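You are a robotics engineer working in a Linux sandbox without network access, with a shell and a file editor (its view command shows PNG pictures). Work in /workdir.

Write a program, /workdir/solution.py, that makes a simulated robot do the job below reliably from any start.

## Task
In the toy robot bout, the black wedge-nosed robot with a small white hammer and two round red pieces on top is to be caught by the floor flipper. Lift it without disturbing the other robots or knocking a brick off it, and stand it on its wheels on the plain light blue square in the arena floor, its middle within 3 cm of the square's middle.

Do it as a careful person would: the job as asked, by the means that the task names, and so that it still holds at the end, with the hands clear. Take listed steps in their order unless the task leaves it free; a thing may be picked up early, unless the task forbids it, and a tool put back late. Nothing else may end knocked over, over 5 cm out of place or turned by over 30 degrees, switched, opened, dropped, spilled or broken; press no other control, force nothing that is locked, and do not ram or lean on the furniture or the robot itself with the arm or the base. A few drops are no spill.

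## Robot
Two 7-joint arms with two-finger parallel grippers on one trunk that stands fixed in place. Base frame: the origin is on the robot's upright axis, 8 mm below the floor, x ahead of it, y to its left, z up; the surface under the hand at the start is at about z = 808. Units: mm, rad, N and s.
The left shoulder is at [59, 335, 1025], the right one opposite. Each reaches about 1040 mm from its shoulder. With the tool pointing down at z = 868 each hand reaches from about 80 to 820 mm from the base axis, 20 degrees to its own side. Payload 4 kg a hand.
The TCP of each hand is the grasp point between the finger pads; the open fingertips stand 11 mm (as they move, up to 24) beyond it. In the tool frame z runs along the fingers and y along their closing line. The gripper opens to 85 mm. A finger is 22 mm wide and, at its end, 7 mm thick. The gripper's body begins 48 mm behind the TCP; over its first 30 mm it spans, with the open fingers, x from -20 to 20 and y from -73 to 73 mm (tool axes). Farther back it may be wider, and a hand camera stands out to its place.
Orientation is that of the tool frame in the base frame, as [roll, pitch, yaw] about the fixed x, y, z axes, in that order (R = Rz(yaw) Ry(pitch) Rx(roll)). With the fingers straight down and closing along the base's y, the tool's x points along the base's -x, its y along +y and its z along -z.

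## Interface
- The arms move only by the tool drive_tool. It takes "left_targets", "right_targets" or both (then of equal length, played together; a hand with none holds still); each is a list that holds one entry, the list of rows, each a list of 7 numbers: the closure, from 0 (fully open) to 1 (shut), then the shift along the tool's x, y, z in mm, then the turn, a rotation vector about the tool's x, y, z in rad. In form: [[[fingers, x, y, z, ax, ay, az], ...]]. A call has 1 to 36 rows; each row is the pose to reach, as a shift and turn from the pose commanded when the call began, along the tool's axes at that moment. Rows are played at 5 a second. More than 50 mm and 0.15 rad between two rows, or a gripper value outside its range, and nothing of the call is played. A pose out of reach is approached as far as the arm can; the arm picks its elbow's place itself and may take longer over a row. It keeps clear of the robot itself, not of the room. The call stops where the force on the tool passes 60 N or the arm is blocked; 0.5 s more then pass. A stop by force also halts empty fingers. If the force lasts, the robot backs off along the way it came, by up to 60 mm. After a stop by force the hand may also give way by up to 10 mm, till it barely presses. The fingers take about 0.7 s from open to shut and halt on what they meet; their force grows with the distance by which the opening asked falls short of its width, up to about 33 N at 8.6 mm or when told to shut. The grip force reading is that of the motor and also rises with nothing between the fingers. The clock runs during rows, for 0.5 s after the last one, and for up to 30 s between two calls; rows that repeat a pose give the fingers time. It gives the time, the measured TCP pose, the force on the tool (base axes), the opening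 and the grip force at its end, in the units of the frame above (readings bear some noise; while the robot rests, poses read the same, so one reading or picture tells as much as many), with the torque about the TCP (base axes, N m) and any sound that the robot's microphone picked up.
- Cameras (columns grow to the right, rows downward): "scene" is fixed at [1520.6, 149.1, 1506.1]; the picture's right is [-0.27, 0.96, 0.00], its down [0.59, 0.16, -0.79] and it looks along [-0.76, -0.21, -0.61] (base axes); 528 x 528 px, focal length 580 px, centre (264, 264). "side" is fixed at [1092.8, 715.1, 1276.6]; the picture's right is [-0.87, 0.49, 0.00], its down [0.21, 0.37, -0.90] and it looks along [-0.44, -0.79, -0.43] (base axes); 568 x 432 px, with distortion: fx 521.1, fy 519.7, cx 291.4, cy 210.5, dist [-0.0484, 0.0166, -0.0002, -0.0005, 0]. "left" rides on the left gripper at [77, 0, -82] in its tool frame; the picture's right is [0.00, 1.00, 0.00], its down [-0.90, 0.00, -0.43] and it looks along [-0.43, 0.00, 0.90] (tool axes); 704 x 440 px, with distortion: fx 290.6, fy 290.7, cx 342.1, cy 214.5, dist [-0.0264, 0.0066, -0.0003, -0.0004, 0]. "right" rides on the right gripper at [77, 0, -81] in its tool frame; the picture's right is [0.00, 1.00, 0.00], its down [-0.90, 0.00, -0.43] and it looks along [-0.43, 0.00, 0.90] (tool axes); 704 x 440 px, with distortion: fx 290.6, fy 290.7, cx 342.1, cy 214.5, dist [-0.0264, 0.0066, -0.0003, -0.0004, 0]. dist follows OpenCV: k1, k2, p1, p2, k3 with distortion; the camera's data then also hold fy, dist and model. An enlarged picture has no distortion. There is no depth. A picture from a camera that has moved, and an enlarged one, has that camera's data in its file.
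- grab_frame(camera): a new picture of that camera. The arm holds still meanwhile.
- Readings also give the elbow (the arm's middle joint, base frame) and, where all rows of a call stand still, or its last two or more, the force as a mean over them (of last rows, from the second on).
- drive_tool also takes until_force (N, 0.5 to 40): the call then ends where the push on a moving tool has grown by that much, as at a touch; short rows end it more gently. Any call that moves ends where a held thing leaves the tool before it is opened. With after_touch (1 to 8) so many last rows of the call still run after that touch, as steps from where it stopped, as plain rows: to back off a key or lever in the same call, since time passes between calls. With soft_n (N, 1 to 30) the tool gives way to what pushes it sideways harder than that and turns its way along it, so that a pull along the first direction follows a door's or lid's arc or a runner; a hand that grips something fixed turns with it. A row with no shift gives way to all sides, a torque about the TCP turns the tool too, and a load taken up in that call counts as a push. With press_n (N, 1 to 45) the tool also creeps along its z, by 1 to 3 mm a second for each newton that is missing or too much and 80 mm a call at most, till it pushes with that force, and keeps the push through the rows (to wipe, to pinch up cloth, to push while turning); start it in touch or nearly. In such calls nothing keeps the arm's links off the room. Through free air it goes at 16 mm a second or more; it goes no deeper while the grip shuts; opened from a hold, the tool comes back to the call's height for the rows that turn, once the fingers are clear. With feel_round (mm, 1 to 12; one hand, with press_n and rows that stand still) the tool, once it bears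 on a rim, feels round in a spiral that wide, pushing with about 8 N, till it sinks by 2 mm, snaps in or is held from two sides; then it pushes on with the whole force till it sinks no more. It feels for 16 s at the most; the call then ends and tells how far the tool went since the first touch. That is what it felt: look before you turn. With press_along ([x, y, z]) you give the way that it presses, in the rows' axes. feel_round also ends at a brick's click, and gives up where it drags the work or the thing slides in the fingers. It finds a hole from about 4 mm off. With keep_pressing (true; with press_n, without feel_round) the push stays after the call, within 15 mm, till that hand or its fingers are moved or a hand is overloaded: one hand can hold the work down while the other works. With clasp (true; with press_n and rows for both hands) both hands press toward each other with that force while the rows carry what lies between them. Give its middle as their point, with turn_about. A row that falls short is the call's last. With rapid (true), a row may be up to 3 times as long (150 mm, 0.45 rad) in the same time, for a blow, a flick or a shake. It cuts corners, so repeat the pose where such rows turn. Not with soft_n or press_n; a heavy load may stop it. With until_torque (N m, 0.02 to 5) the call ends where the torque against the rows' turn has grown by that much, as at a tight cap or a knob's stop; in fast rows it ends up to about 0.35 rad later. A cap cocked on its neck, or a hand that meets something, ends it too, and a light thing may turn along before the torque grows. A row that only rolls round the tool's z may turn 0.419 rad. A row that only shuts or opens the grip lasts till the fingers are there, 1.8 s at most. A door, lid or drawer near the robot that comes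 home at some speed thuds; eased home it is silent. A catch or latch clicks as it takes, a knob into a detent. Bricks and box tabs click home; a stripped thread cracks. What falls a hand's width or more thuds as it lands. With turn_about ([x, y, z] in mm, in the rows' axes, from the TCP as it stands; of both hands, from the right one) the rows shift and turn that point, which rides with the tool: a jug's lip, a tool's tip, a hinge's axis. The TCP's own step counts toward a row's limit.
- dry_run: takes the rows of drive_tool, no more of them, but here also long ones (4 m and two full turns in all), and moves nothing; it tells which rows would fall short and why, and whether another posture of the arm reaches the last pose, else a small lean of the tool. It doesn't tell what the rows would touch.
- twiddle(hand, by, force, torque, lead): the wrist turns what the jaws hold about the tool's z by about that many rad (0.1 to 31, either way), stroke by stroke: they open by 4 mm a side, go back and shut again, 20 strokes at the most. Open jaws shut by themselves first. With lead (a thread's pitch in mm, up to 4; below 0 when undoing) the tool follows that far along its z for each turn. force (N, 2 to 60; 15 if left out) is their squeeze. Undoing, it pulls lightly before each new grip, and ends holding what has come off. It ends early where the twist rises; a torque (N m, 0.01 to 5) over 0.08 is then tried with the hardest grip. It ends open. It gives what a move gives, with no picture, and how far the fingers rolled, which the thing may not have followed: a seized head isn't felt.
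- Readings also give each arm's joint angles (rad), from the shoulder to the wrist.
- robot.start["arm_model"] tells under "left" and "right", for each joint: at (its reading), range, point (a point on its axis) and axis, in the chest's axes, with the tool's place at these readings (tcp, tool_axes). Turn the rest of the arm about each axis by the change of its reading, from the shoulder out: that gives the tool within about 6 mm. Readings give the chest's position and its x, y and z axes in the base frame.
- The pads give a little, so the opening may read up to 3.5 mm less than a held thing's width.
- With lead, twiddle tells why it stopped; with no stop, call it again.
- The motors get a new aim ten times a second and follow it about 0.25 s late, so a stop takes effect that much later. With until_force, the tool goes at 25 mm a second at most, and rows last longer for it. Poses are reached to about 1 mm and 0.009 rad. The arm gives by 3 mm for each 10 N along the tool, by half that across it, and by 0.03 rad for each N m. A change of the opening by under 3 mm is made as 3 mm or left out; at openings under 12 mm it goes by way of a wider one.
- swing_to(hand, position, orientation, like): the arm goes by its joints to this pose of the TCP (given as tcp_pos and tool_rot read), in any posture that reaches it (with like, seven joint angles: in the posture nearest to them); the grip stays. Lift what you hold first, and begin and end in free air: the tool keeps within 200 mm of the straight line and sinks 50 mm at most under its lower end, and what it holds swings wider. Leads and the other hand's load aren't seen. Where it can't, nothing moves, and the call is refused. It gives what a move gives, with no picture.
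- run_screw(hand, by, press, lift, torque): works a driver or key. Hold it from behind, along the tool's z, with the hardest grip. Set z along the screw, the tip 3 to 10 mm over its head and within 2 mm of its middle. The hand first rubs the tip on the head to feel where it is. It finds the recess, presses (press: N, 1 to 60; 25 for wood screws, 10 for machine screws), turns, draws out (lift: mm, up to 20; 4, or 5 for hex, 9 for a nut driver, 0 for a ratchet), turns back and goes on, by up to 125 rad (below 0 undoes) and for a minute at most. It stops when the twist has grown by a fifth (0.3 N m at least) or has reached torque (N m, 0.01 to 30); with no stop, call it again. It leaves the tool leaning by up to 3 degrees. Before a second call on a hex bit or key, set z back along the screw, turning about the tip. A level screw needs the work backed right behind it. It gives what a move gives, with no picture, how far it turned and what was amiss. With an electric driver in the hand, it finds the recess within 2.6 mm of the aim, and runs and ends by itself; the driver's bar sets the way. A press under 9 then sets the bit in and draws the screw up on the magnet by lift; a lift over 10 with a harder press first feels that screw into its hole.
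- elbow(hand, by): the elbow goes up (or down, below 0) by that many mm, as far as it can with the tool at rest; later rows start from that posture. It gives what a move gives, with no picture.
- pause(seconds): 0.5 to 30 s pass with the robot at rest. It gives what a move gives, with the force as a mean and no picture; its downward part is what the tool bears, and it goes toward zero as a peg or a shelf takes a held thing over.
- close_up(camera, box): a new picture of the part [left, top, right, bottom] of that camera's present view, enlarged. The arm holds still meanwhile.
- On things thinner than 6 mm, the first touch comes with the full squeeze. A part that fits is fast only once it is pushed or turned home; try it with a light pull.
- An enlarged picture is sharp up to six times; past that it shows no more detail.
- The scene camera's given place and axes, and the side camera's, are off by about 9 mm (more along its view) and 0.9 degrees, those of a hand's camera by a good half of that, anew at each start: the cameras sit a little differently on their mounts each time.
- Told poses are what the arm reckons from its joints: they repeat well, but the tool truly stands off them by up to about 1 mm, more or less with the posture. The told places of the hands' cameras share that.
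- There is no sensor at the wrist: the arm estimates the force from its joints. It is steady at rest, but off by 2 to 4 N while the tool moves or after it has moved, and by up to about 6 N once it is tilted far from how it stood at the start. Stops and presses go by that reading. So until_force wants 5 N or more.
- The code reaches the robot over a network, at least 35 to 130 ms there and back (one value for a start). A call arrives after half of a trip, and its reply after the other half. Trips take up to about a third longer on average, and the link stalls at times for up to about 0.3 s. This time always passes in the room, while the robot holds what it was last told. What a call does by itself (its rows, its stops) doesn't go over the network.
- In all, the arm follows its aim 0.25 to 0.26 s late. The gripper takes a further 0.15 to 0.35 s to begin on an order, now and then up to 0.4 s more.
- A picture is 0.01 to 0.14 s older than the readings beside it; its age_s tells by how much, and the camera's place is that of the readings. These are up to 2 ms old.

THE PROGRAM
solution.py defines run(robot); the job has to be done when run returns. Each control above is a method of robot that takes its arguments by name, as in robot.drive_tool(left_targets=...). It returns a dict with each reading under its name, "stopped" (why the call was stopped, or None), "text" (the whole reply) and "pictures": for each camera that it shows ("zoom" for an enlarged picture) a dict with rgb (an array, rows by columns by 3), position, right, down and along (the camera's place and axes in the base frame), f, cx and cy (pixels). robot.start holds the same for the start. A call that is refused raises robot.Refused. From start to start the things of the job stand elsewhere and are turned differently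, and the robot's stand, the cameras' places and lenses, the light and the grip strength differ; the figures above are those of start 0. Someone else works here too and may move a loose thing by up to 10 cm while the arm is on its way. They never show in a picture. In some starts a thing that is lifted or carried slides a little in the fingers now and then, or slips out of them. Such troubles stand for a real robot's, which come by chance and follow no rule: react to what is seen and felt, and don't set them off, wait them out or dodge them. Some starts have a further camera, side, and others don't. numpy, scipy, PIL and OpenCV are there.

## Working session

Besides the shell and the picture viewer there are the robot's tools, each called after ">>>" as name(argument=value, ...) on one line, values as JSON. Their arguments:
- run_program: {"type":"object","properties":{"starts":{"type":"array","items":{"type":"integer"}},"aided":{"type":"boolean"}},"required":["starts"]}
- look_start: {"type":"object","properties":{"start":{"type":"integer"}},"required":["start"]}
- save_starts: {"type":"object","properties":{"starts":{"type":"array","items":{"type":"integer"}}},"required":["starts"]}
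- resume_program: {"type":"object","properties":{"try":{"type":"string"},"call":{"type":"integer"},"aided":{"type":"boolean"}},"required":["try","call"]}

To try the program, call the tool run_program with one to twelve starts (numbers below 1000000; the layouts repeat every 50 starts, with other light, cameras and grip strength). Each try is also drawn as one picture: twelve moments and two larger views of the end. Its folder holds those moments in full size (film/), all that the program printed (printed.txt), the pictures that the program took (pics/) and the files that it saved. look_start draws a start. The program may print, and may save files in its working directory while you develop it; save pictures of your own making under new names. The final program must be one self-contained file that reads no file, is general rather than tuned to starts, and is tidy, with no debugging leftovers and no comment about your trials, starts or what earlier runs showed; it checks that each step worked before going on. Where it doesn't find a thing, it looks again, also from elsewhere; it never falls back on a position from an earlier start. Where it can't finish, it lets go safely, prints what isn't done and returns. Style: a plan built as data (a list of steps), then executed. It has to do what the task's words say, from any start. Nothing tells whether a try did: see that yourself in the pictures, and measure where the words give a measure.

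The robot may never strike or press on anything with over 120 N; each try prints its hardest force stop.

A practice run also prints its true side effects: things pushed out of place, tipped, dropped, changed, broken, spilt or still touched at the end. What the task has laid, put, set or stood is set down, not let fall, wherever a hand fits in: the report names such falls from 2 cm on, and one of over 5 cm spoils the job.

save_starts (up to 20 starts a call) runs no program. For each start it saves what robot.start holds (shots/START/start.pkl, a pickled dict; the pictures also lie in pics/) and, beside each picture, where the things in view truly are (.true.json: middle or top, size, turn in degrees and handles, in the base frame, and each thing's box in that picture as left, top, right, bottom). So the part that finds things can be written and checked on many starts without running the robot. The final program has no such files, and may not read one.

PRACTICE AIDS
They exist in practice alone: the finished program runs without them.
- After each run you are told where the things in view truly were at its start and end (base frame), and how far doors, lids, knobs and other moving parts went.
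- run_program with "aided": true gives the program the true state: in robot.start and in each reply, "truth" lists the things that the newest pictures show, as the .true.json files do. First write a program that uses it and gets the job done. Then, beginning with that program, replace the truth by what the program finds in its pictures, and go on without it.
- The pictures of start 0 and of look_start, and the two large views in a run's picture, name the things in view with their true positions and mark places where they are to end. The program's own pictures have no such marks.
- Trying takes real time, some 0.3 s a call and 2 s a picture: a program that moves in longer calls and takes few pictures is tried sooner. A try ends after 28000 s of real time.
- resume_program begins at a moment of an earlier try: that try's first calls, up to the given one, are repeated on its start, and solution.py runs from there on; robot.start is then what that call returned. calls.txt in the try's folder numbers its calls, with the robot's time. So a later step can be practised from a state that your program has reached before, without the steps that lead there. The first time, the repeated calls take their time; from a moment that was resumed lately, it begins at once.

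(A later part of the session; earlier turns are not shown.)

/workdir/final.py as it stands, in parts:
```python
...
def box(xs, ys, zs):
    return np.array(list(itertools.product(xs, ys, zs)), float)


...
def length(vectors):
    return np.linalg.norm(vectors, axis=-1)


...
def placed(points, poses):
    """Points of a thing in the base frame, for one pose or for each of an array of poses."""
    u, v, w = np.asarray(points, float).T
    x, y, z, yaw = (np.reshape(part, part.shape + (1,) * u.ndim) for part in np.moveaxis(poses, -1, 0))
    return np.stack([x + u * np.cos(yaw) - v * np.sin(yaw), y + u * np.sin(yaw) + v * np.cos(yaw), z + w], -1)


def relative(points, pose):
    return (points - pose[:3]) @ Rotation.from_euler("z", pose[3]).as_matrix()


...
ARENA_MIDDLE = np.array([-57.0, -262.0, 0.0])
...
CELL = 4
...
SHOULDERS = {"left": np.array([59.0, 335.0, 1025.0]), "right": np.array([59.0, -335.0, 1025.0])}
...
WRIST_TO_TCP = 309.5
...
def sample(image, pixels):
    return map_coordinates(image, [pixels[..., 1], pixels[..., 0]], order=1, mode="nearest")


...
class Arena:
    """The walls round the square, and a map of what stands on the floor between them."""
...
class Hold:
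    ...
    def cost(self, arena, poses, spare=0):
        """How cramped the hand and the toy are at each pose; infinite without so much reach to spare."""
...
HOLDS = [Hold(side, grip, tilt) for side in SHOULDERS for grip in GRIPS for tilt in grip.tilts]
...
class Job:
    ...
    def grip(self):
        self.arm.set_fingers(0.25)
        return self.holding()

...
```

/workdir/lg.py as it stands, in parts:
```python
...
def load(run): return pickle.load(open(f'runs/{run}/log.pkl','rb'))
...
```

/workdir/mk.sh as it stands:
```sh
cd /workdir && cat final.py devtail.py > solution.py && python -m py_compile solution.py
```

```bash
cd /workdir && sed -n 400,800p final.py
```

```text
        """A cost that grows as a set of balls comes near the walls or the things on the floor."""
        local = relative(centres, self.square) - ARENA_MIDDLE
        to_wall = ARENA_HALF - np.abs(local[..., :2]).max(-1)
        to_thing = sample(self.room, (local[..., 1::-1] + ARENA_HALF) / CELL)
        cost = 0
        for distance, height, margin in ((to_wall, WALL_HEIGHT, 20), (to_thing, RIVAL_HEIGHT, 35)):
            gap = np.hypot(np.maximum(distance, 0), np.maximum(local[..., 2] - height, 0)) - radii
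            cost += 40 * np.maximum(1 - gap / margin, 0) ** 2 + 30 * np.maximum(-gap, 0)
        return cost.sum(-1)


class Hold:
    """One arm holding the toy by one grip, with the tool at one tilt."""

    def __init__(self, side, grip, tilt):
        self.side, self.grip, self.tilt = side, grip, tilt
        lean = Rotation.from_euler("y", -grip.lean, degrees=True).as_matrix()
        self.axes = lean @ pointing(np.radians(grip.heading), tilt)
        self.tcp = grip.point - self.axes @ PAD_CORNER + (0, grip.drift * max(tilt - EASY_TILT, 0), 0)

    def tool(self, toy):
        """The tool's place and axes when the toy is at this pose."""
        return placed(self.tcp, toy), Rotation.from_euler("z", toy[3]).as_matrix() @ self.axes

    def cost(self, arena, poses, spare=0):
        """How cramped the hand and the toy are at each pose; infinite without so much reach to spare."""
        wrist = placed(self.tcp - WRIST_TO_TCP * self.axes[:, 2], poses) - SHOULDERS[self.side]
        swing = wrap(poses[..., 3] + np.radians(self.grip.heading) - np.arctan2(wrist[..., 1], wrist[..., 0]))
        reached = (length(wrist + (0, 0, self.grip.hover)) < WRIST_REACH - spare) & (np.abs(swing) < np.radians(65))
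        centres = np.vstack([HAND_BALLS[:, :3] @ self.axes.T + self.tcp, TOY_RIM])
        radii = np.r_[HAND_BALLS[:, 3], np.full(len(TOY_RIM), 8)]
        cost = np.full(reached.shape, np.inf)
        cost[reached] = arena.crowding(placed(centres, poses[reached]), radii)
        return cost

    def route(self, arena, start, end):
        """The cost of the best way between two poses, and the pose at which that way bends."""
        turn = wrap(end[3] - start[3])
        places = np.vstack([arena.spots(np.arange(-280, 281, 35)), np.linspace(start, end, 5)[1:4, :3]])
        bends = np.array([(x, y, start[2], start[3] + part * turn) for x, y, _ in places for part in (0, 0.5, 1)])
        cost = 0
        for tip in (start, np.r_[end[:3], start[3] + turn]):
            crowding = self.cost(arena, np.linspace(tip, bends, 12)[1:]).mean(0)
            cost += (apart(tip, bends) + 1) * (self.grip.risk + crowding / 20)
        return cost.min(), bends[cost.argmin()]


HOLDS = [Hold(side, grip, tilt) for side in SHOULDERS for grip in GRIPS for tilt in grip.tilts]


def choose_carry(arena, toy, setbacks):
    """The hold and the poses of the next carry, onto the square or to where another hold gets there; or None."""
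    yaws = np.radians(np.arange(-180, 180, 15))
    offsets = np.repeat([0, 7, 14], len(yaws))
    goals = np.array([(*(arena.square[:2] - (offset, 0)), toy[2], yaw)
                      for offset, yaw in zip(offsets, itertools.cycle(yaws + arena.square[3]))])
    stops = np.array([(x, y, toy[2], yaw) for x, y, _ in arena.spots(np.arange(-270, 271, 30)) for yaw in yaws])
    stops = stops[length(stops[:, :2] - arena.square[:2]) > 160]
    ends = np.vstack([goals, stops])
    spare = np.repeat([4, 25], [len(goals), len(stops)])
    at_end = [hold.cost(arena, ends, spare) + 2 * abs(hold.tilt - EASY_TILT) + np.pad(12 * offsets, (0, len(stops)))
              for hold in HOLDS]

    last_leg = apart(stops[:, None], goals)
    onward = np.min([cost[len(goals):] + (hold.grip.risk * last_leg + cost[:len(goals)]).min(1)
                     for hold, cost in zip(HOLDS, at_end)], 0)
    onward = np.r_[np.zeros(len(goals)), 400 + np.minimum(onward, 3000 + 5 * last_leg.min(1))]

    at_ends = np.array([hold.cost(arena, toy[None]) + 60 * setbacks[hold] ** 2 + cost + onward
                        for hold, cost in zip(HOLDS, at_end)])
    at_least = at_ends + np.outer([hold.grip.risk for hold in HOLDS], apart(toy, ends))
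    best_cost, best = 12000, None
    for h, e in zip(*np.unravel_index(np.argsort(at_least, axis=None)[:60], at_least.shape)):
        if at_least[h, e] < best_cost:
            cost, bend = HOLDS[h].route(arena, toy, ends[e])
            if at_ends[h, e] + cost < best_cost:
                best_cost, best = at_ends[h, e] + cost, (HOLDS[h], [bend, ends[e]])
    return best


# ---------------------------------------------------------------------------------------- robot

class Arm:
    """One arm with its gripper and its camera."""

    def __init__(self, robot, side):
        self.robot, self.side = robot, side
        self.reply = robot.start
        self.closure = 0.0
        self.mount = np.zeros(6)

    def read(self, name):
        return np.asarray(self.reply[f"{self.side}_{name}"], float)

    def pose(self):
        return self.read("tcp_pos"), Rotation.from_euler("xyz", self.read("tool_rot")).as_matrix()

    def width(self):
        return float(self.read("gripper_width"))

    def in_base(self, parts):
        place, axes = self.pose()
        return [part @ axes.T + place for part in parts]

    def drive(self, rows, **options):
        """Play rows of shifts and turns; true unless the call was stopped."""
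        targets = [[[self.closure, *map(float, row)] for row in rows]]
        self.reply = self.robot.drive_tool(**{f"{self.side}_targets": targets}, **options)
        return not self.reply["stopped"]

    def way_to(self, place, axes):
        here, facing = self.pose()
        return (place - here) @ facing, Rotation.from_matrix(facing.T @ axes).as_rotvec()

    def is_at(self, place, axes, within):
        shift, turn = self.way_to(place, axes)
        return length(shift) < within and length(turn) < within / 80

    def move(self, place, axes, pace=28, **options):
        """Go straight to a pose, easing in and out, at about pace mm a row; true if it got there."""
        shift, turn = self.way_to(place, axes)
        count = int(np.clip(np.ceil(max(length(shift) / pace, length(turn) / min(0.09, pace / 150))), 2, 35))
        parts = np.minimum(np.arange(1, count + 2) / count, 1)
        rows = np.outer(parts ** 2 * (3 - 2 * parts), np.r_[shift, turn])
        return self.drive(rows, **options) and self.is_at(place, axes, 8)

    def rise_to(self, height):
        """Go up, drawing in at the top only as far as the arm's reach demands."""
        place, axes = self.pose()
        if place[2] > height - 10:
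            return True
        self.move(place + (0, 0, min(50, height - place[2])), axes, pace=10)
        self.move(self.within_reach(np.r_[place[:2], height], axes), axes)
        return self.pose()[0][2] > height - 15

    def within_reach(self, place, axes):
        wrist = place - WRIST_TO_TCP * axes[:, 2] - SHOULDERS[self.side]
        excess = length(wrist[:2]) - np.sqrt(WRIST_REACH ** 2 - wrist[2] ** 2)
        return place - max(excess, 0) * wrist * (1, 1, 0) / length(wrist[:2])

    def set_fingers(self, closure):
        self.closure = closure
        self.drive(np.zeros((1, 6)))
        self.reply = self.robot.pause(seconds=0.5)

    def unwind(self):
        """Swing to the parking place, camera forward, if possible in a posture well inside the joints' ranges."""
        place, axes = PARKING[self.side], pointing(0, PARKING_TILT)
        aim = dict(hand=self.side, position=place.tolist(), orientation=[np.pi, -np.radians(PARKING_TILT).item(), 0.0])
        for posture in ({"like": EASY_POSTURE}, {}):
            try:
                self.reply = self.robot.swing_to(**aim, **posture)
                return self.is_at(place, axes, 15)
            except self.robot.Refused:
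                self.move(place, self.pose()[1])
        return self.move(place, axes)

    def park(self):
        self.move(PARKING[self.side], pointing(0, PARKING_TILT))
        return self.rise_to(PARKING[self.side][2]) and self.unwind()

    def look_at(self, point, heading=None, height=LOOK_HEIGHT, tilt=25):
        """Take a view that has a point of the floor just above its middle, at a tilt that suits the arm."""
        if heading is None:
            heading = np.arctan2(*(point - SHOULDERS[self.side])[1::-1])
        options = []
        for trial in range(0, 51):
            axes = pointing(heading, trial)
            eye, sight = axes @ HAND_CAMERA, axes @ LINE_OF_SIGHT
            place = point + sight * (height + eye[2]) / sight[2] - eye
            near = WRIST_NEAREST - length((place - WRIST_TO_TCP * axes[:, 2] - SHOULDERS[self.side])[:2])
            reached = self.within_reach(place, axes)
            options.append((abs(trial - tilt) + max(near, 0) + length(reached - place), reached, axes))
        _, place, axes = min(options, key=lambda option: option[0])
        if not self.move(place, axes) and not self.is_at(place, axes, 25) and self.park():
            self.move(place, axes)
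        return self.view()

    def picture(self, frame=None):
        if frame is not None:
            return self.robot.close_up(camera=self.side, box=frame)["pictures"]["zoom"]
        self.reply = self.robot.pause(seconds=0.5)
        return self.robot.grab_frame(camera=self.side)["pictures"][self.side]

    def view(self, frame=None):
        return View(self.picture(frame), self.mount, self.in_base(gripper_solids(self.width())))

    def calibrate(self, view):
        """Find how the camera truly sits, from an enlarged picture of the open fingers."""
        tails, heads = self.in_base(pad_outline(self.width()))
        mount, share = fit_mount(self.picture(view.frame(tails, 55)), tails, heads)
        if share > 0.8:
            self.mount = mount
        return share > 0.8


# ------------------------------------------------------------------------------------------ job

Step = namedtuple("Step", "what action arguments", defaults=[()])


def execute(plan):
    """Carry out the steps in their order; gives the first one that did not work, or None."""
    for step in plan:
        if not step.action(*step.arguments):
            return step
    return None


class Job:
    """What is known of the scene, and the steps; each step tells whether it worked."""

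    def __init__(self, robot):
        self.robot = robot
        self.arms = {side: Arm(robot, side) for side in SHOULDERS}
        self.arm = self.arms["left"]
        self.square = None
        self.arena = None
        self.toy = None
        self.hold = None

    def plan(self):
        return [*(Step(f"ready the {side} hand", self.ready, (side,)) for side in self.arms),
                Step("find the blue square", self.find_square),
                Step("calibrate the left hand's camera", self.calibrate, ("left",)),
                Step("measure the square", self.measure_square),
                Step("map the floor", self.map_floor),
                Step("calibrate the right hand's camera", self.calibrate, ("right",)),
                Step("find the wedge robot", self.find_toy),
                Step("stand the wedge robot on the square", self.bring_toy),
                Step("take the hands clear", self.withdraw)]

    def carry_plan(self, hold, route):
        legs = []
        for start, end in zip([self.toy] + route, route):
            end = np.r_[end[:3], start[3] + wrap(end[3] - start[3])]
            legs += list(np.linspace(start, end, int(apart(start, end) / 130 + 1.99))[1:])
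        return [Step("look at the toy from where it is to be taken", self.approach, (hold,)),
                Step("line the fingers up over the toy", self.line_up),
                Step("lower the fingers round the toy", self.reach_down),
                Step("grip the toy", self.grip),
                Step("lift the toy", self.lift),
                *(Step("carry the toy", self.carry, (pose,)) for pose in legs),
                Step("set the toy down", self.set_down)]

    # Getting ready and finding things.

    def use(self, side):
        """Give the arena to one arm; the other waits outside."""
        if self.arm.side != side and not self.arm.park():
            return False
        self.arm = self.arms[side]
        return True

    def use_nearest(self, point):
        """Keep the arm in use if it can look at the point, else change to the nearest."""
        distance = {side: length((point - shoulder)[:2]) for side, shoulder in SHOULDERS.items()}
        return distance[self.arm.side] < 1000 or self.use(min(distance, key=distance.get))

    def ready(self, side):
        arm = self.arms[side]
        return arm.rise_to(PARKING[side][2]) and arm.unwind()

    def fixed_views(self):
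        for camera in ("scene", "side"):
            if camera in self.robot.start["pictures"]:
                yield View(self.robot.grab_frame(camera=camera)["pictures"][camera])

    def sweeping_views(self):
        for side, heading in itertools.product(self.arms, (0, -0.4, 0.4)):
            if self.use(side):
                point = placed((850, 0, 0), np.r_[SHOULDERS[side][:2], TABLE_HEIGHT, heading])
                yield self.arm.look_at(point, height=280)

    def find_square(self):
        for view in itertools.chain(self.fixed_views(), self.sweeping_views()):
            self.square = spot_square(view, TABLE_HEIGHT)
            if self.square is not None:
                return True
        return False

    def calibrate(self, side):
        spots = placed(box((30, -40, 110), (0, 90, -90), [0]) + ARENA_MIDDLE, self.square)
        return self.use(side) and any(self.arm.calibrate(self.arm.look_at(spot, self.square[3], tilt=40))
                                      for spot in spots)

    def measure_square(self):
        for offset in ((10, -60, 0), (-30, -20, 0), (0, -130, 0)):
            view = self.arm.look_at(placed(offset, self.square), heading=self.square[3], height=200)
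            guess = spot_square(view, self.square[2])
            if guess is not None:
                square, share = fit_pose(view, [([SQUARE], -view.blue * view.light)], guess)
                if share > 0.6:
                    self.square = square
                    return True
        return False

    def map_floor(self):
        self.arena = Arena(self.square)
        views = [self.arm.look_at(placed(ARENA_MIDDLE + offset, self.square), heading=self.square[3], height=280)
                 for offset in ((60, 100, 0), (40, -80, 0), (-260, -50, 0))]
        self.arena.note_paint(*views[:2])
        for view in views:
            self.arena.note_things(view)
        self.toy = next((guess for view in views[1:] for guess in spot_toy(view, self.square[2])), None)
        return self.arena.taken.mean() < 0.6

    def measure_toy(self, point, heading=None):
        """Look at a point of the floor; if the toy shows, go over it and measure it in an enlarged picture."""
        for _ in range(3):
            view = self.arm.look_at(point, heading=heading)
            guesses = spot_toy(view, self.square[2])
            if not guesses:
                return False
            if length((guesses[0][:3] - point)[:2]) < 50:
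                toy = fit_toy(self.arm.view(view.frame(placed(np.vstack(TOY_BODY), guesses[0]), 45)), guesses)
                if toy is None or abs(toy[2] - self.square[2]) > 10:
                    return False
                self.toy = toy
                self.arena.note_things(view, toy)
                return True
            point = guesses[0][:3]
            if not self.use_nearest(point):
                return False
        return False

    def lookouts(self):
        if self.toy is not None:
            yield np.r_[self.toy[:2], self.square[2]]
        for view in self.fixed_views():
            for guess in spot_toy(view, self.square[2])[:1]:
                if np.abs(relative(guess[:3], self.square) - ARENA_MIDDLE).max() < ARENA_HALF:
                    yield guess[:3]
        yield from self.arena.spots((0, -200, 150))

    def find_toy(self):
        return any(self.use_nearest(point) and self.measure_toy(point) for point in self.lookouts())

    # Carrying.

    def bring_toy(self):
        """Plan a carry, make it and see where the toy stands, till it has been set down on the square."""
        setbacks = Counter()
        for _ in range(MAX_CARRIES):
            carry = choose_carry(self.arena, self.toy, setbacks)
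            if carry is None:
                print("No hand can take the toy from where it stands.")
                break
            failed = execute(self.carry_plan(*carry))
            if failed:
                print(f"Could not {failed.what}: letting go and looking again.")
                setbacks[self.hold] += failed.action not in (self.lift, self.carry)
            stuck = execute([Step("let go", self.let_go), Step("see the toy whole and on its wheels", self.find_toy)])
            if stuck:
                print(f"Could not {stuck.what}.")
                return False
            if self.on_square() and not failed:
                break
        return self.on_square()

    def on_square(self):
        return length((self.toy - self.square)[:2]) < ON_SQUARE

    def toy_near(self, expected):
        """The toy's pose as the hand's camera shows it now, or None."""
        view = self.arm.view()
        return fit_toy(view, [expected] + spot_toy(view, expected[2]))

    def toy_in_hand(self):
        """Where the toy is if it sits in the fingers as it was taken."""
        place, axes = self.arm.pose()
        pose = np.r_[place, np.arctan2(*(axes @ self.hold.axes[0])[1::-1])]
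        return np.r_[placed(-self.hold.tcp, pose), pose[3]]

    def approach(self, hold):
        planned, self.hold = self.toy, hold
        return (self.use(hold.side) and self.measure_toy(planned[:3], planned[3] + np.radians(hold.grip.heading))
                and self.arm.side == hold.side and apart(self.toy, planned) < 10)

    def line_up(self):
        place, axes = self.hold.tool(raised(self.toy, TRAVEL_RISE))
        if not self.arm.move(self.arm.within_reach(place, axes), axes):
            return False
        for _ in range(4):
            if not self.arm.move(*self.hold.tool(raised(self.toy, self.hold.grip.hover)), until_force=2 * TOUCH_FORCE):
                return False
            seen = self.toy_near(self.toy)
            if seen is None or apart(seen, self.toy) > 10 or abs(seen[2] - self.toy[2]) > 8:
                return False
            self.toy = seen
            if self.arm.is_at(*self.hold.tool(raised(seen, self.hold.grip.hover)), 1.2):
                break
        return True

    def reach_down(self):
        tool = self.hold.tool(self.toy)
        self.arm.move(*tool, pace=4, until_force=TOUCH_FORCE)
        seen = self.toy_near(self.toy)
        return self.arm.is_at(*tool, 4) and seen is not None and apart(seen, self.toy) < 6

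    def holding(self):
```

View /workdir/pics/a.png

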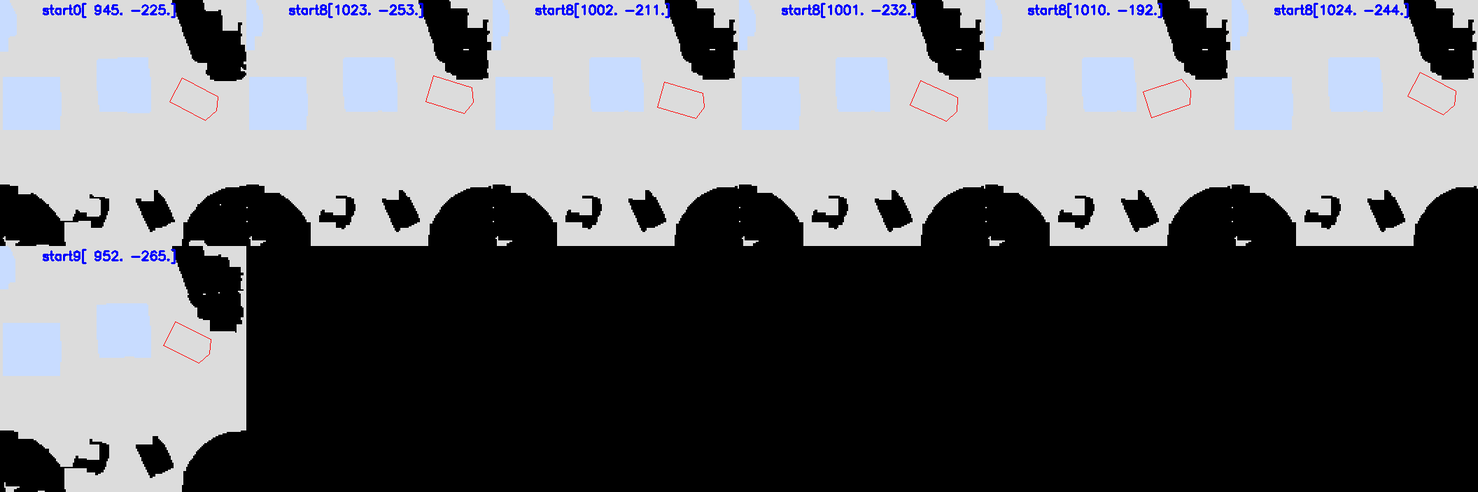

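View /workdir/start0/pics/000_scene.png

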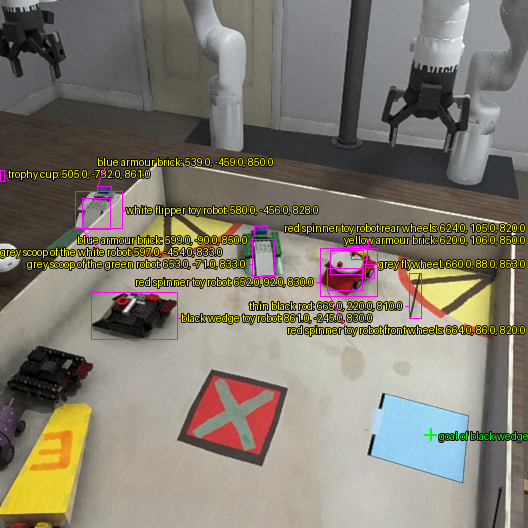

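```bash
cd /workdir && sed -n 800,900p final.py; wc -l final.py; ls; ls runs | tail -30; cat lg.py; cat stats.py; cat fails.py
```

```text
    def holding(self):
        return self.arm.closure > 0 and -6 < self.arm.width() - self.hold.grip.width < 4

    def grip(self):
        self.arm.set_fingers(0.25)
        return self.holding()

    def lift(self):
        return self.carry(self.toy, pace=4)

    def carry(self, pose, pace=8):
        """Take the toy to a little above a pose, and see that it still hangs in the fingers as it did."""
        lift = self.hold.grip.lift
        if not (self.arm.move(*self.hold.tool(np.r_[pose[:2], self.toy[2] + lift, pose[3]]), pace) and self.holding()):
            return False
        expected = self.toy_in_hand()
        seen = self.toy_near(expected)
        return seen is not None and length((seen - expected)[:3]) < min(12, lift / 2)

    def set_down(self):
        """Lower the toy till it bears on the floor."""
        floor = self.toy[2]
        for _ in range(3):
            pose = self.toy_in_hand()
            self.arm.move(*self.hold.tool(raised(pose, floor - 2 - pose[2])), pace=3, until_force=TOUCH_FORCE)
            pose = self.toy_in_hand()
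            seen = pose if pose[2] < floor + 3 else self.toy_near(raised(pose, floor - pose[2]))
            if seen is not None and seen[2] < floor + 3:
                return True
        return False

    def let_go(self):
        """Set down what is held, open the fingers and take the hand up out of the arena."""
        if self.holding() and self.toy_in_hand()[2] > self.toy[2] + 3:
            self.set_down()
        if self.arm.closure > 0:
            self.toy = self.toy_in_hand()
            self.arm.set_fingers(0.0)
        return self.arm.width() > 83 and (self.square is None or self.arm.rise_to(self.square[2] + LOOK_HEIGHT))

    def withdraw(self):
        return self.let_go() and self.arm.park()


def run(robot):
    job = Job(robot)
    try:
        failed = execute(job.plan())
        trouble = failed and f"could not {failed.what}"
    except Exception as error:
        trouble = repr(error)
    if not trouble:
        print(f"The wedge robot stands {length((job.toy - job.square)[:2]):.0f} mm from the square's middle.")
        return
    print(f"The job is not done: {trouble}.")
    try:
        job.withdraw()
    except robot.Refused as refusal:
        print(f"The hands may not be clear: {refusal}")
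858 final.py
__pycache__
ba.py
c4.py
devlib.py
devtail.py
ed.py
fails.py
final.py
fing.py
fv.py
lg.py
mk.sh
mounts.pkl
pics
runs
rv.py
shots
show_truth.py
solution.py
start0
stats.py
t2.py
t_map.py
t_model.py
t_mount.py
t_off.py
t_plan.py
t_spot.py
t_sq.py
t_toy.py
toygeo.py
tri1.py
v012.py
vis.py
x16.npy
x4left.npy
x4right.npy
002_start1
004_start0
004_start5
005_start16
006_start4
007_start16
007_start5
008_start0
008_start1
008_start2
008_start3
008_start6
008_start7
008_start8
008_start9
009_start0
010_start1
011_start1
011_start16
012_start0
012_start13
012_start15
012_start19
012_start23
012_start25
012_start27
012_start8
012_start9
import pickle, numpy as np, cv2
from PIL import Image
def load(run): return pickle.load(open(f'runs/{run}/log.pkl','rb'))
def pic(l): return list(l[3]['pictures'].values())[0]
def bright(a,g=0.6): return (255*(a/255.)**g).astype(np.uint8)
def sheet(ims,cols,path,scale=1):
    h=max(i.shape[0] for i in ims); w=max(i.shape[1] for i in ims)
    M=Image.new('RGB',(w*cols,h*((len(ims)+cols-1)//cols)))
    for k,i in enumerate(ims): M.paste(Image.fromarray(i),((k%cols)*w,(k//cols)*h))
    if scale!=1: M=M.resize((int(M.width*scale),int(M.height*scale)),Image.LANCZOS)
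    M.save(path)
import sys,glob,re,numpy as np
for f in sorted(glob.glob(f'runs/{sys.argv[1]}*/log.txt')):
    S={};cur=None;T=open(f).read()
    for l in T.split('\n'):
        if l.startswith('STEP'): st=l.split()[1]
        if l.startswith('    view'): cur=[]; S.setdefault(st,[]).append(cur)
        if 'fit_' in l: cur.append(float(re.findall(r'([\d.]+)\)+$',l)[0]))
    print(f[9:-8],' '.join(f'{k}:{min(max(c) for c in v if c):.2f}' for k,v in S.items() if any(v)),'|',' '.join(a[0]+b+'/'+c for a,b,c in re.findall(r"\('(\w+)', (-?\d+), (\d+)",T)))
import sys,glob,re
def short(l): return re.sub(r' q \[.*?\]','',l).replace('np.float64','').replace('array','').strip()[:150]
for f in sorted(glob.glob(f'runs/{sys.argv[1]}*/log.txt')):
    L=[l for l in open(f) if '  view' not in l]; plan=''
    for i,l in enumerate(L):
        if 'PLAN' in l: plan=re.search(r"\('\w+', -?\d+, \d+|None",l).group()
        if l.startswith('STEP'): k=i
        if l.startswith('FAILED') or 'Traceback' in l:
            print('==',f[5:-8],plan,l.strip())
            for m in L[k-1:i+1+int(sys.argv[2])]:
                if not m.startswith(('STEP','FAILED')): print('    ',re.sub(r'(\.\d\d)\d+',r'\1',short(m)))
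```

```bash
cd /workdir && cat > t_none.py <<'E'
import sys; from lg import *; from final import *
rng=np.random.default_rng(int(sys.argv[1]))
for run in ('012_start0','012_start8','012_start9','012_start13','012_start19','012_start23'):
    R=pickle.load(open(f'runs/{run}/rec.pkl','rb')); r=[r for r in R if r[0]=='plan'][0]
    A=Arena(r[1]); A.taken,A.painted=r[2:4]; A.room=CELL*distance_transform_edt(~A.taken)-2
    print(run, r[4].round(2))
    n=0
    while n<40:
        a=rng.uniform(0,7); d=rng.uniform(30,100); toy=r[4]+(d*np.cos(a),d*np.sin(a),0,rng.uniform(-1,1)*float(sys.argv[2]))
        loc=relative(placed(box((-65,0,65),(-38,38),[0]),toy),A.square)-ARENA_MIDDLE
        if abs(loc).max()>347 or sample(A.room,(loc[:,1::-1]+350)/4).min()<8: continue
        n+=1
        c=[h.cost(A,toy[None])[0] for h in HOLDS]
        if min(c)>300:
            k=np.argmin(c); h=HOLDS[k]
            hb=[h for h in HOLDS if h.side=='right' and h.grip.heading==90][-1]
            w=placed(hb.tcp - WRIST_TO_TCP * hb.axes[:, 2], toy) - SHOULDERS['right']
            print('  ',toy.round(2),min(c),h.side,h.grip.heading,h.tilt,'wrist',length(w+(0,0,32)).round())
E
python t_none.py 0 0.5; sh mk.sh
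```

```text
012_start0 [ 860.77 -247.45  807.85   -1.64]
   [ 944.9  -224.86  807.85   -2.14] inf left 0 20 wrist 742.0
   [ 956.4  -227.19  807.85   -2.13] inf left 0 20 wrist 750.0
   [ 939.54 -231.6   807.85   -2.13] inf left 0 20 wrist 732.0
   [ 940.32 -207.78  807.85   -2.08] inf left 0 20 wrist 731.0
012_start8 [ 982.62 -285.78  796.13   -1.44]
   [1023.1  -252.96  796.13   -1.76] inf left 0 20 wrist 750.0
   [1002.3  -211.26  796.13   -1.75] inf left 0 20 wrist 737.0
   [1001.15 -231.7   796.13   -1.88] inf left 0 20 wrist 748.0
   [1010.49 -192.44  796.13   -1.14] inf left 0 20 wrist 731.0
   [1023.85 -244.3   796.13   -1.94] inf left 0 20 wrist 776.0
   [ 974.88 -251.56  796.13   -1.93] inf left 0 20 wrist 724.0
   [1002.9  -191.79  796.13   -1.78] inf left 0 20 wrist 747.0
012_start9 [ 917.56 -344.1   809.26   -1.66]
   [ 952.1  -264.79  809.26   -2.14] inf left 0 20 wrist 736.0
   [ 970.72 -288.6   809.26   -2.16] inf left 0 20 wrist 751.0
   [ 943.1  -263.96  809.26   -2.15] inf left 0 20 wrist 729.0
012_start13 [849.03 -52.12 798.38  -1.5 ]
   [931.75 -79.48 798.38  -1.87] inf left 0 20 wrist 737.0
012_start19 [ 863.57 -305.03  804.85   -1.65]
012_start23 [936.35 -34.55 808.27  -1.45]
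```

>>> run_program(starts=[52,53,54,55,56,57,10,11,12,14,17,18])

```text
start 52: the program ran to its end; ended at 169 s after 107 calls; force stops 0; side effects: none; picture: runs/013_start52/film.png
truly, at the start (base frame, mm): black wedge toy robot middle [851.0, -309.0, 818.0], turned -94.0 degrees; blue floor flipper square top [984.0, 220.0, 796.0], turned -95.0 degrees; yellow armour brick middle [630.0, 82.0, 838.0], turned -25.0 degrees; red spinner toy robot rear wheels middle [634.0, 81.0, 808.0], turned to 0.0 degrees (shut 0.0, open 360.0); grey flywheel middle [670.0, 64.0, 840.0], turned to 0.0 degrees (shut 0.0, open 360.0); red spinner toy robot middle [662.0, 68.0, 817.0], turned -25.0 degrees; blue armour brick middle [610.0, -115.0, 838.0], turned 20.0 degrees; red spinner toy robot front wheels middle [674.0, 62.0, 808.0], turned to 0.0 degrees (shut 0.0, open 360.0); thin black rod middle [678.0, 196.0, 798.0], turned -95.0 degrees; green flipper toy robot rear wheels middle [614.0, -113.0, 808.0], turned to -0.0 degrees (shut 0.0, open 360.0); blue armour brick middle [552.0, -484.0, 838.0], turned 5.0 degrees; green flipper toy robot middle [648.0, -101.0, 815.0], turned 20.0 degrees; grey scoop of the green robot middle [664.0, -95.0, 821.0], turned to -0.0 degrees (shut 0.0, open 70.0); green flipper toy robot front wheels middle [655.0, -98.0, 808.0], turned to -0.0 degrees (shut 0.0, open 360.0); white flipper toy robot rear wheels middle [556.0, -483.0, 808.0], turned to -0.0 degrees (shut 0.0, open 360.0); white flipper toy robot middle [593.0, -480.0, 815.0], turned 5.0 degrees
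truly, at the end (base frame, mm): black wedge toy robot middle [983.0, 220.0, 818.0], turned -5.0 degrees; blue floor flipper square top [984.0, 220.0, 796.0], turned -95.0 degrees; blue armour brick middle [552.0, -484.0, 838.0], turned 5.0 degrees; grey scoop of the white robot middle [610.0, -478.0, 821.0], turned to -0.0 degrees (shut 0.0, open 70.0); white flipper toy robot middle [593.0, -480.0, 815.0], turned 5.0 degrees; white flipper toy robot rear wheels middle [556.0, -483.0, 808.0], turned to -0.0 degrees (shut 0.0, open 360.0); white flipper toy robot front wheels middle [600.0, -479.0, 808.0], turned to -0.0 degrees (shut 0.0, open 360.0); sponge middle [734.0, -463.0, 812.0]; dial middle [827.0, -551.0, 844.0], turned to 0.0 degrees (shut 0.0, open 355.0); trophy cup middle [520.0, -807.0, 849.0], turned -105.0 degrees; kitchen timer middle [827.0, -551.0, 813.0], turned -85.0 degrees
truly, parts that move: red spinner toy robot rear wheels turns from 0 (shut) to 360 (open) degrees: 0 at the start, 0 to 0 on the way, 0 at the end; grey flywheel turns from 0 (shut) to 360 (open) degrees: 0 at the start, 0 to 0 on the way, 0 at the end; red spinner toy robot front wheels turns from 0 (shut) to 360 (open) degrees: 0 at the start, 0 to 0 on the way, 0 at the end; green flipper toy robot rear wheels turns from 0 (shut) to 360 (open) degrees: -0 at the start, -0 to -0 on the way, -0 at the end; grey scoop of the green robot turns from 0 (shut) to 70 (open) degrees: -0 at the start, -0 to -0 on the way, -0 at the end; green flipper toy robot front wheels turns from 0 (shut) to 360 (open) degrees: -0 at the start, -0 to -0 on the way, -0 at the end; white flipper toy robot rear wheels turns from 0 (shut) to 360 (open) degrees: -0 at the start, -0 to -0 on the way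, -0 at the end; grey scoop of the white robot turns from 0 (shut) to 70 (open) degrees: -0 at the start, -0 to -0 on the way, -0 at the end
The wedge robot stands 1 mm from the square's middle.

start 53: the program ran to its end; ended at 164 s after 103 calls; force stops 0; side effects: none; picture: runs/013_start53/film.png
truly, at the start (base frame, mm): black wedge toy robot middle [974.0, -190.0, 829.0], turned -82.0 degrees; blue floor flipper square top [910.0, 261.0, 807.0], turned -83.0 degrees; thin black rod middle [616.0, 175.0, 809.0], turned -83.0 degrees; yellow armour brick middle [592.0, 54.0, 849.0], turned -13.0 degrees; red spinner toy robot rear wheels middle [596.0, 53.0, 818.0], turned to 0.0 degrees (shut 0.0, open 360.0); grey flywheel middle [635.0, 44.0, 851.0], turned to 0.0 degrees (shut 0.0, open 360.0); red spinner toy robot middle [626.0, 46.0, 828.0], turned -13.0 degrees; blue armour brick middle [612.0, -143.0, 849.0], turned 32.0 degrees; red spinner toy robot front wheels middle [639.0, 43.0, 818.0], turned to 0.0 degrees (shut 0.0, open 360.0); green flipper toy robot rear wheels middle [616.0, -141.0, 818.0], turned to -0.0 degrees (shut 0.0, open 360.0); green flipper toy robot middle [647.0, -121.0, 826.0], turned 32.0 degrees; grey scoop of the green robot middle [661.0, -112.0, 831.0], turned to -0.0 degrees (shut 0.0, open 70.0); green flipper toy robot front wheels middle [653.0, -118.0, 818.0], turned to -0.0 degrees (shut 0.0, open 360.0)
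truly, at the end (base frame, mm): black wedge toy robot middle [910.0, 260.0, 829.0], turned 22.0 degrees; blue floor flipper square top [910.0, 261.0, 807.0], turned -83.0 degrees; blue armour brick middle [630.0, -516.0, 849.0], turned 17.0 degrees; white flipper toy robot middle [670.0, -504.0, 826.0], turned 17.0 degrees; grey scoop of the white robot middle [686.0, -499.0, 831.0], turned to -0.0 degrees (shut 0.0, open 70.0); sponge middle [804.0, -459.0, 823.0]; trophy cup middle [664.0, -839.0, 859.0], turned -93.0 degrees
truly, parts that move: red spinner toy robot rear wheels turns from 0 (shut) to 360 (open) degrees: 0 at the start, 0 to 0 on the way, 0 at the end; grey flywheel turns from 0 (shut) to 360 (open) degrees: 0 at the start, 0 to 0 on the way, 0 at the end; red spinner toy robot front wheels turns from 0 (shut) to 360 (open) degrees: 0 at the start, 0 to 0 on the way, 0 at the end; green flipper toy robot rear wheels turns from 0 (shut) to 360 (open) degrees: -0 at the start, -0 to -0 on the way, -0 at the end; grey scoop of the green robot turns from 0 (shut) to 70 (open) degrees: -0 at the start, -0 to -0 on the way, -0 at the end; green flipper toy robot front wheels turns from 0 (shut) to 360 (open) degrees: -0 at the start, -0 to -0 on the way, -0 at the end; white flipper toy robot rear wheels turns from 0 (shut) to 360 (open) degrees: -0 at the start, -0 to -0 on the way, -0 at the end; grey scoop of the white robot turns from 0 (shut) to 70 (open) degrees: -0 at the start, -0 to -0 on the way, -0 at the end
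The wedge robot stands 0 mm from the square's middle.

start 54: the program ran to its end; ended at 158 s after 104 calls; force stops 0; side effects: none; picture: runs/013_start54/film.png
truly, at the start (base frame, mm): black wedge toy robot middle [862.0, -39.0, 829.0], turned -85.0 degrees; blue floor flipper square top [910.0, 448.0, 807.0], turned -86.0 degrees; yellow armour brick middle [580.0, 260.0, 849.0], turned -16.0 degrees; grey flywheel middle [623.0, 248.0, 851.0], turned to 0.0 degrees (shut 0.0, open 360.0); red spinner toy robot rear wheels middle [584.0, 259.0, 818.0], turned to 0.0 degrees (shut 0.0, open 360.0); red spinner toy robot middle [614.0, 250.0, 828.0], turned -16.0 degrees; thin black rod middle [611.0, 380.0, 809.0], turned -86.0 degrees; red spinner toy robot front wheels middle [626.0, 247.0, 818.0], turned to 0.0 degrees (shut 0.0, open 360.0); blue armour brick middle [589.0, 63.0, 849.0], turned 29.0 degrees; blue armour brick middle [585.0, -311.0, 849.0], turned 14.0 degrees; white flipper toy robot rear wheels middle [589.0, -310.0, 818.0], turned to -0.0 degrees (shut 0.0, open 360.0); green flipper toy robot rear wheels middle [592.0, 64.0, 818.0], turned to -0.0 degrees (shut 0.0, open 360.0); white flipper toy robot middle [625.0, -301.0, 826.0], turned 14.0 degrees; grey scoop of the white robot middle [641.0, -297.0, 831.0], turned to -0.0 degrees (shut 0.0, open 70.0); green flipper toy robot middle [625.0, 82.0, 826.0], turned 29.0 degrees; white flipper toy robot front wheels middle [631.0, -300.0, 818.0], turned to -0.0 degrees (shut 0.0, open 360.0)
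truly, at the end (base frame, mm): black wedge toy robot middle [909.0, 448.0, 829.0], turned 19.0 degrees; blue floor flipper square top [910.0, 448.0, 807.0], turned -86.0 degrees; trophy cup middle [600.0, -635.0, 860.0], turned -96.0 degrees; thin black rod middle [611.0, 380.0, 809.0], turned -86.0 degrees; blue armour brick middle [585.0, -311.0, 849.0], turned 14.0 degrees; white flipper toy robot rear wheels middle [589.0, -310.0, 818.0], turned to -0.0 degrees (shut 0.0, open 360.0); white flipper toy robot middle [625.0, -301.0, 826.0], turned 14.0 degrees; grey scoop of the white robot middle [641.0, -297.0, 831.0], turned to -0.0 degrees (shut 0.0, open 70.0); yellow armour brick middle [580.0, 260.0, 849.0], turned -16.0 degrees; white flipper toy robot front wheels middle [631.0, -300.0, 818.0], turned to -0.0 degrees (shut 0.0, open 360.0); red score dial middle [625.0, -761.0, 824.0], turned to 0.0 degrees (shut 0.0, open 200.0); grey flywheel middle [623.0, 248.0, 851.0], turned to 0.0 degrees (shut 0.0, open 360.0); red spinner toy robot rear wheels middle [584.0, 259.0, 818.0], turned to 0.0 degrees (shut 0.0, open 360.0); red spinner toy robot middle [614.0, 250.0, 828.0], turned -16.0 degrees; red spinner toy robot front wheels middle [626.0, 247.0, 818.0], turned to 0.0 degrees (shut 0.0, open 360.0); sponge middle [762.0, -265.0, 823.0]
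truly, parts that move: grey flywheel turns from 0 (shut) to 360 (open) degrees: 0 at the start, 0 to 0 on the way, 0 at the end; red spinner toy robot rear wheels turns from 0 (shut) to 360 (open) degrees: 0 at the start, 0 to 0 on the way, 0 at the end; red spinner toy robot front wheels turns from 0 (shut) to 360 (open) degrees: 0 at the start, 0 to 0 on the way, 0 at the end; white flipper toy robot rear wheels turns from 0 (shut) to 360 (open) degrees: -0 at the start, -0 to -0 on the way, -0 at the end; green flipper toy robot rear wheels turns from 0 (shut) to 360 (open) degrees: -0 at the start, -0 to -0 on the way, -0 at the end; grey scoop of the white robot turns from 0 (shut) to 70 (open) degrees: -0 at the start, -0 to -0 on the way, -0 at the end; white flipper toy robot front wheels turns from 0 (shut) to 360 (open) degrees: -0 at the start, -0 to -0 on the way, -0 at the end; grey scoop of the green robot turns from 0 (shut) to 70 (open) degrees: -0 at the start, -0 to -0 on the way, -0 at the end
The wedge robot stands 1 mm from the square's middle.

start 55: the program ran to its end; ended at 158 s after 106 calls; force stops 0; side effects: none; picture: runs/013_start55/film.png
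truly, at the start (base frame, mm): black wedge toy robot middle [981.0, -270.0, 821.0], turned -83.0 degrees; blue floor flipper square top [936.0, 196.0, 799.0], turned -84.0 degrees; thin black rod middle [640.0, 113.0, 801.0], turned -84.0 degrees; yellow armour brick middle [616.0, -8.0, 841.0], turned -14.0 degrees; red spinner toy robot rear wheels middle [620.0, -9.0, 811.0], turned to 0.0 degrees (shut 0.0, open 360.0); grey flywheel middle [659.0, -19.0, 843.0], turned to 0.0 degrees (shut 0.0, open 360.0); blue armour brick middle [634.0, -205.0, 841.0], turned 31.0 degrees; red spinner toy robot middle [650.0, -16.0, 820.0], turned -14.0 degrees; red spinner toy robot front wheels middle [662.0, -19.0, 811.0], turned to 0.0 degrees (shut 0.0, open 360.0); green flipper toy robot rear wheels middle [637.0, -203.0, 811.0], turned to -0.0 degrees (shut 0.0, open 360.0); green flipper toy robot middle [669.0, -184.0, 818.0], turned 31.0 degrees; grey scoop of the green robot middle [683.0, -175.0, 824.0], turned to -0.0 degrees (shut 0.0, open 70.0); green flipper toy robot front wheels middle [675.0, -180.0, 811.0], turned to -0.0 degrees (shut 0.0, open 360.0)
truly, at the end (base frame, mm): black wedge toy robot middle [936.0, 195.0, 821.0], turned 7.0 degrees; blue floor flipper square top [936.0, 196.0, 799.0], turned -84.0 degrees; blue armour brick middle [649.0, -579.0, 841.0], turned 16.0 degrees; white flipper toy robot rear wheels middle [653.0, -577.0, 811.0], turned to -0.0 degrees (shut 0.0, open 360.0); white flipper toy robot middle [688.0, -567.0, 818.0], turned 16.0 degrees; grey scoop of the white robot middle [704.0, -562.0, 824.0], turned to -0.0 degrees (shut 0.0, open 70.0); white flipper toy robot front wheels middle [695.0, -565.0,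 811.0], turned to -0.0 degrees (shut 0.0, open 360.0); sponge middle [823.0, -523.0, 815.0]; blue armour brick middle [634.0, -205.0, 841.0], turned 31.0 degrees; green flipper toy robot rear wheels middle [637.0, -203.0, 811.0], turned to -0.0 degrees (shut 0.0, open 360.0); green flipper toy robot middle [669.0, -184.0, 818.0], turned 31.0 degrees
truly, parts that move: red spinner toy robot rear wheels turns from 0 (shut) to 360 (open) degrees: 0 at the start, 0 to 0 on the way, 0 at the end; grey flywheel turns from 0 (shut) to 360 (open) degrees: 0 at the start, 0 to 0 on the way, 0 at the end; red spinner toy robot front wheels turns from 0 (shut) to 360 (open) degrees: 0 at the start, 0 to 0 on the way, 0 at the end; green flipper toy robot rear wheels turns from 0 (shut) to 360 (open) degrees: -0 at the start, -0 to -0 on the way, -0 at the end; grey scoop of the green robot turns from 0 (shut) to 70 (open) degrees: -0 at the start, -0 to -0 on the way, -0 at the end; green flipper toy robot front wheels turns from 0 (shut) to 360 (open) degrees: -0 at the start, -0 to -0 on the way, -0 at the end; white flipper toy robot rear wheels turns from 0 (shut) to 360 (open) degrees: -0 at the start, -0 to -0 on the way, -0 at the end; grey scoop of the white robot turns from 0 (shut) to 70 (open) degrees: -0 at the start, -0 to -0 on the way, -0 at the end
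The wedge robot stands 1 mm from the square's middle.

start 56: the program ran to its end; ended at 210 s after 137 calls; force stops 0; side effects: none; picture: runs/013_start56/film.png
truly, at the start (base frame, mm): black wedge toy robot middle [903.0, -281.0, 814.0], turned -92.0 degrees; blue floor flipper square top [971.0, 233.0, 792.0], turned -93.0 degrees; yellow armour brick middle [620.0, 88.0, 834.0], turned -23.0 degrees; grey flywheel middle [660.0, 70.0, 836.0], turned to 0.0 degrees (shut 0.0, open 360.0); red spinner toy robot rear wheels middle [624.0, 86.0, 804.0], turned to 0.0 degrees (shut 0.0, open 360.0); thin black rod middle [665.0, 202.0, 794.0], turned -93.0 degrees; red spinner toy robot middle [652.0, 74.0, 813.0], turned -23.0 degrees; red spinner toy robot front wheels middle [664.0, 68.0, 804.0], turned to 0.0 degrees (shut 0.0, open 360.0); blue armour brick middle [604.0, -110.0, 834.0], turned 22.0 degrees; blue armour brick middle [554.0, -480.0, 834.0], turned 7.0 degrees; grey scoop of the green robot middle [658.0, -89.0, 817.0], turned to -0.0 degrees (shut 0.0, open 70.0); green flipper toy robot middle [642.0, -95.0, 811.0], turned 22.0 degrees; green flipper toy robot rear wheels middle [607.0, -108.0, 804.0], turned to -0.0 degrees (shut 0.0, open 360.0); green flipper toy robot front wheels middle [648.0, -92.0, 804.0], turned to -0.0 degrees (shut 0.0, open 360.0); white flipper toy robot rear wheels middle [558.0, -479.0, 804.0], turned to -0.0 degrees (shut 0.0, open 360.0); white flipper toy robot middle [594.0, -475.0, 811.0], turned 7.0 degrees
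truly, at the end (base frame, mm): black wedge toy robot middle [970.0, 234.0, 814.0], turned -3.0 degrees; blue floor flipper square top [971.0, 233.0, 792.0], turned -93.0 degrees; blue armour brick middle [554.0, -480.0, 834.0], turned 7.0 degrees; grey scoop of the white robot middle [611.0, -473.0, 817.0], turned to -0.0 degrees (shut 0.0, open 70.0); white flipper toy robot middle [594.0, -475.0, 811.0], turned 7.0 degrees; white flipper toy robot rear wheels middle [558.0, -479.0, 804.0], turned to -0.0 degrees (shut 0.0, open 360.0); white flipper toy robot front wheels middle [601.0, -474.0, 804.0], turned to -0.0 degrees (shut 0.0, open 360.0); sponge middle [735.0, -456.0, 808.0]; dial middle [830.0, -542.0, 840.0], turned to 0.0 degrees (shut 0.0, open 355.0); trophy cup middle [528.0, -804.0, 845.0], turned -103.0 degrees; kitchen timer middle [830.0, -542.0, 809.0], turned -83.0 degrees; bell plunger middle [832.0, -672.0, 853.0], slid to -0.0 (shut 0.0, open 6.0); bout bell middle [832.0, -672.0, 818.0], turned -93.0 degrees
truly, parts that move: grey flywheel turns from 0 (shut) to 360 (open) degrees: 0 at the start, 0 to 0 on the way, 0 at the end; red spinner toy robot rear wheels turns from 0 (shut) to 360 (open) degrees: 0 at the start, 0 to 0 on the way, 0 at the end; red spinner toy robot front wheels turns from 0 (shut) to 360 (open) degrees: 0 at the start, 0 to 0 on the way, 0 at the end; grey scoop of the green robot turns from 0 (shut) to 70 (open) degrees: -0 at the start, -0 to -0 on the way, -0 at the end; green flipper toy robot rear wheels turns from 0 (shut) to 360 (open) degrees: -0 at the start, -0 to -0 on the way, -0 at the end; green flipper toy robot front wheels turns from 0 (shut) to 360 (open) degrees: -0 at the start, -0 to -0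 on the way, -0 at the end; white flipper toy robot rear wheels turns from 0 (shut) to 360 (open) degrees: -0 at the start, -0 to -0 on the way, -0 at the end; grey scoop of the white robot turns from 0 (shut) to 70 (open) degrees: -0 at the start, -0 to -0 on the way, -0 at the end
Could not carry the toy: letting go and looking again.
The wedge robot stands 2 mm from the square's middle.

start 57: the program ran to its end; ended at 229 s after 162 calls; force stops 0; side effects: none; picture: runs/013_start57/film.png
truly, at the start (base frame, mm): black wedge toy robot middle [819.0, -131.0, 813.0], turned -89.0 degrees; blue floor flipper square top [902.0, 382.0, 791.0], turned -90.0 degrees; trophy cup middle [530.0, -682.0, 844.0], turned -100.0 degrees; yellow armour brick middle [562.0, 213.0, 833.0], turned -20.0 degrees; grey flywheel middle [603.0, 198.0, 836.0], turned to 0.0 degrees (shut 0.0, open 360.0); red spinner toy robot rear wheels middle [566.0, 212.0, 803.0], turned to 0.0 degrees (shut 0.0, open 360.0); red spinner toy robot middle [595.0, 201.0, 813.0], turned -20.0 degrees; thin black rod middle [600.0, 331.0, 793.0], turned -90.0 degrees; red spinner toy robot front wheels middle [607.0, 197.0, 803.0], turned to 0.0 degrees (shut 0.0, open 360.0); red score dial middle [549.0, -809.0, 808.0], turned to 0.0 degrees (shut 0.0, open 200.0); blue armour brick middle [534.0, -357.0, 833.0], turned 10.0 degrees; white flipper toy robot rear wheels middle [538.0, -357.0, 803.0], turned to -0.0 degrees (shut 0.0, open 360.0); blue armour brick middle [559.0, 15.0, 833.0], turned 25.0 degrees; white flipper toy robot middle [574.0, -350.0, 811.0], turned 10.0 degrees; grey scoop of the white robot middle [591.0, -347.0, 816.0], turned to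 -0.0 degrees (shut 0.0, open 70.0); grey scoop of the green robot middle [611.0, 40.0, 816.0], turned to -0.0 degrees (shut 0.0, open 70.0)
truly, at the end (base frame, mm): black wedge toy robot middle [901.0, 382.0, 813.0], turned 15.0 degrees; blue floor flipper square top [902.0, 382.0, 791.0], turned -90.0 degrees; blue armour brick middle [534.0, -357.0, 833.0], turned 10.0 degrees; trophy cup middle [530.0, -682.0, 844.0], turned -100.0 degrees; grey scoop of the white robot middle [591.0, -347.0, 816.0], turned to -0.0 degrees (shut 0.0, open 70.0); white flipper toy robot middle [574.0, -350.0, 811.0], turned 10.0 degrees; white flipper toy robot rear wheels middle [538.0, -357.0, 803.0], turned to -0.0 degrees (shut 0.0, open 360.0); white flipper toy robot front wheels middle [581.0, -349.0, 803.0], turned to -0.0 degrees (shut 0.0, open 360.0); thin black rod middle [600.0, 331.0, 793.0], turned -90.0 degrees; sponge middle [713.0, -321.0, 808.0]; dial middle [814.0, -401.0, 839.0], turned to 0.0 degrees (shut 0.0, open 355.0); bout bell middle [825.0, -531.0, 817.0], turned -90.0 degrees; yellow armour brick middle [562.0, 213.0, 833.0], turned -20.0 degrees; red score dial middle [549.0, -809.0, 808.0], turned to 0.0 degrees (shut 0.0, open 200.0); kitchen timer middle [814.0, -401.0, 809.0], turned -80.0 degrees; grey flywheel middle [603.0, 198.0, 836.0], turned to 0.0 degrees (shut 0.0, open 360.0)
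truly, parts that move: grey flywheel turns from 0 (shut) to 360 (open) degrees: 0 at the start, 0 to 0 on the way, 0 at the end; red spinner toy robot rear wheels turns from 0 (shut) to 360 (open) degrees: 0 at the start, 0 to 0 on the way, 0 at the end; red spinner toy robot front wheels turns from 0 (shut) to 360 (open) degrees: 0 at the start, 0 to 0 on the way, 0 at the end; red score dial turns from 0 (shut) to 200 (open) degrees: 0 at the start, 0 to 0 on the way, 0 at the end; white flipper toy robot rear wheels turns from 0 (shut) to 360 (open) degrees: -0 at the start, -0 to -0 on the way, -0 at the end; grey scoop of the white robot turns from 0 (shut) to 70 (open) degrees: -0 at the start, -0 to -0 on the way, -0 at the end; grey scoop of the green robot turns from 0 (shut) to 70 (open) degrees: -0 at the start, -0 to -0 on the way, -0 at the end; white flipper toy robot front wheels turns from 0 (shut) to 360 (open) degrees: -0 at the start, -0 to -0 on the way, -0 at the end
Could not carry the toy: letting go and looking again.
Could not carry the toy: letting go and looking again.
The wedge robot stands 1 mm from the square's middle.

start 10: the program ran to its end; ended at 205 s after 142 calls; force stops 0; side effects: none; picture: runs/013_start10/film.png
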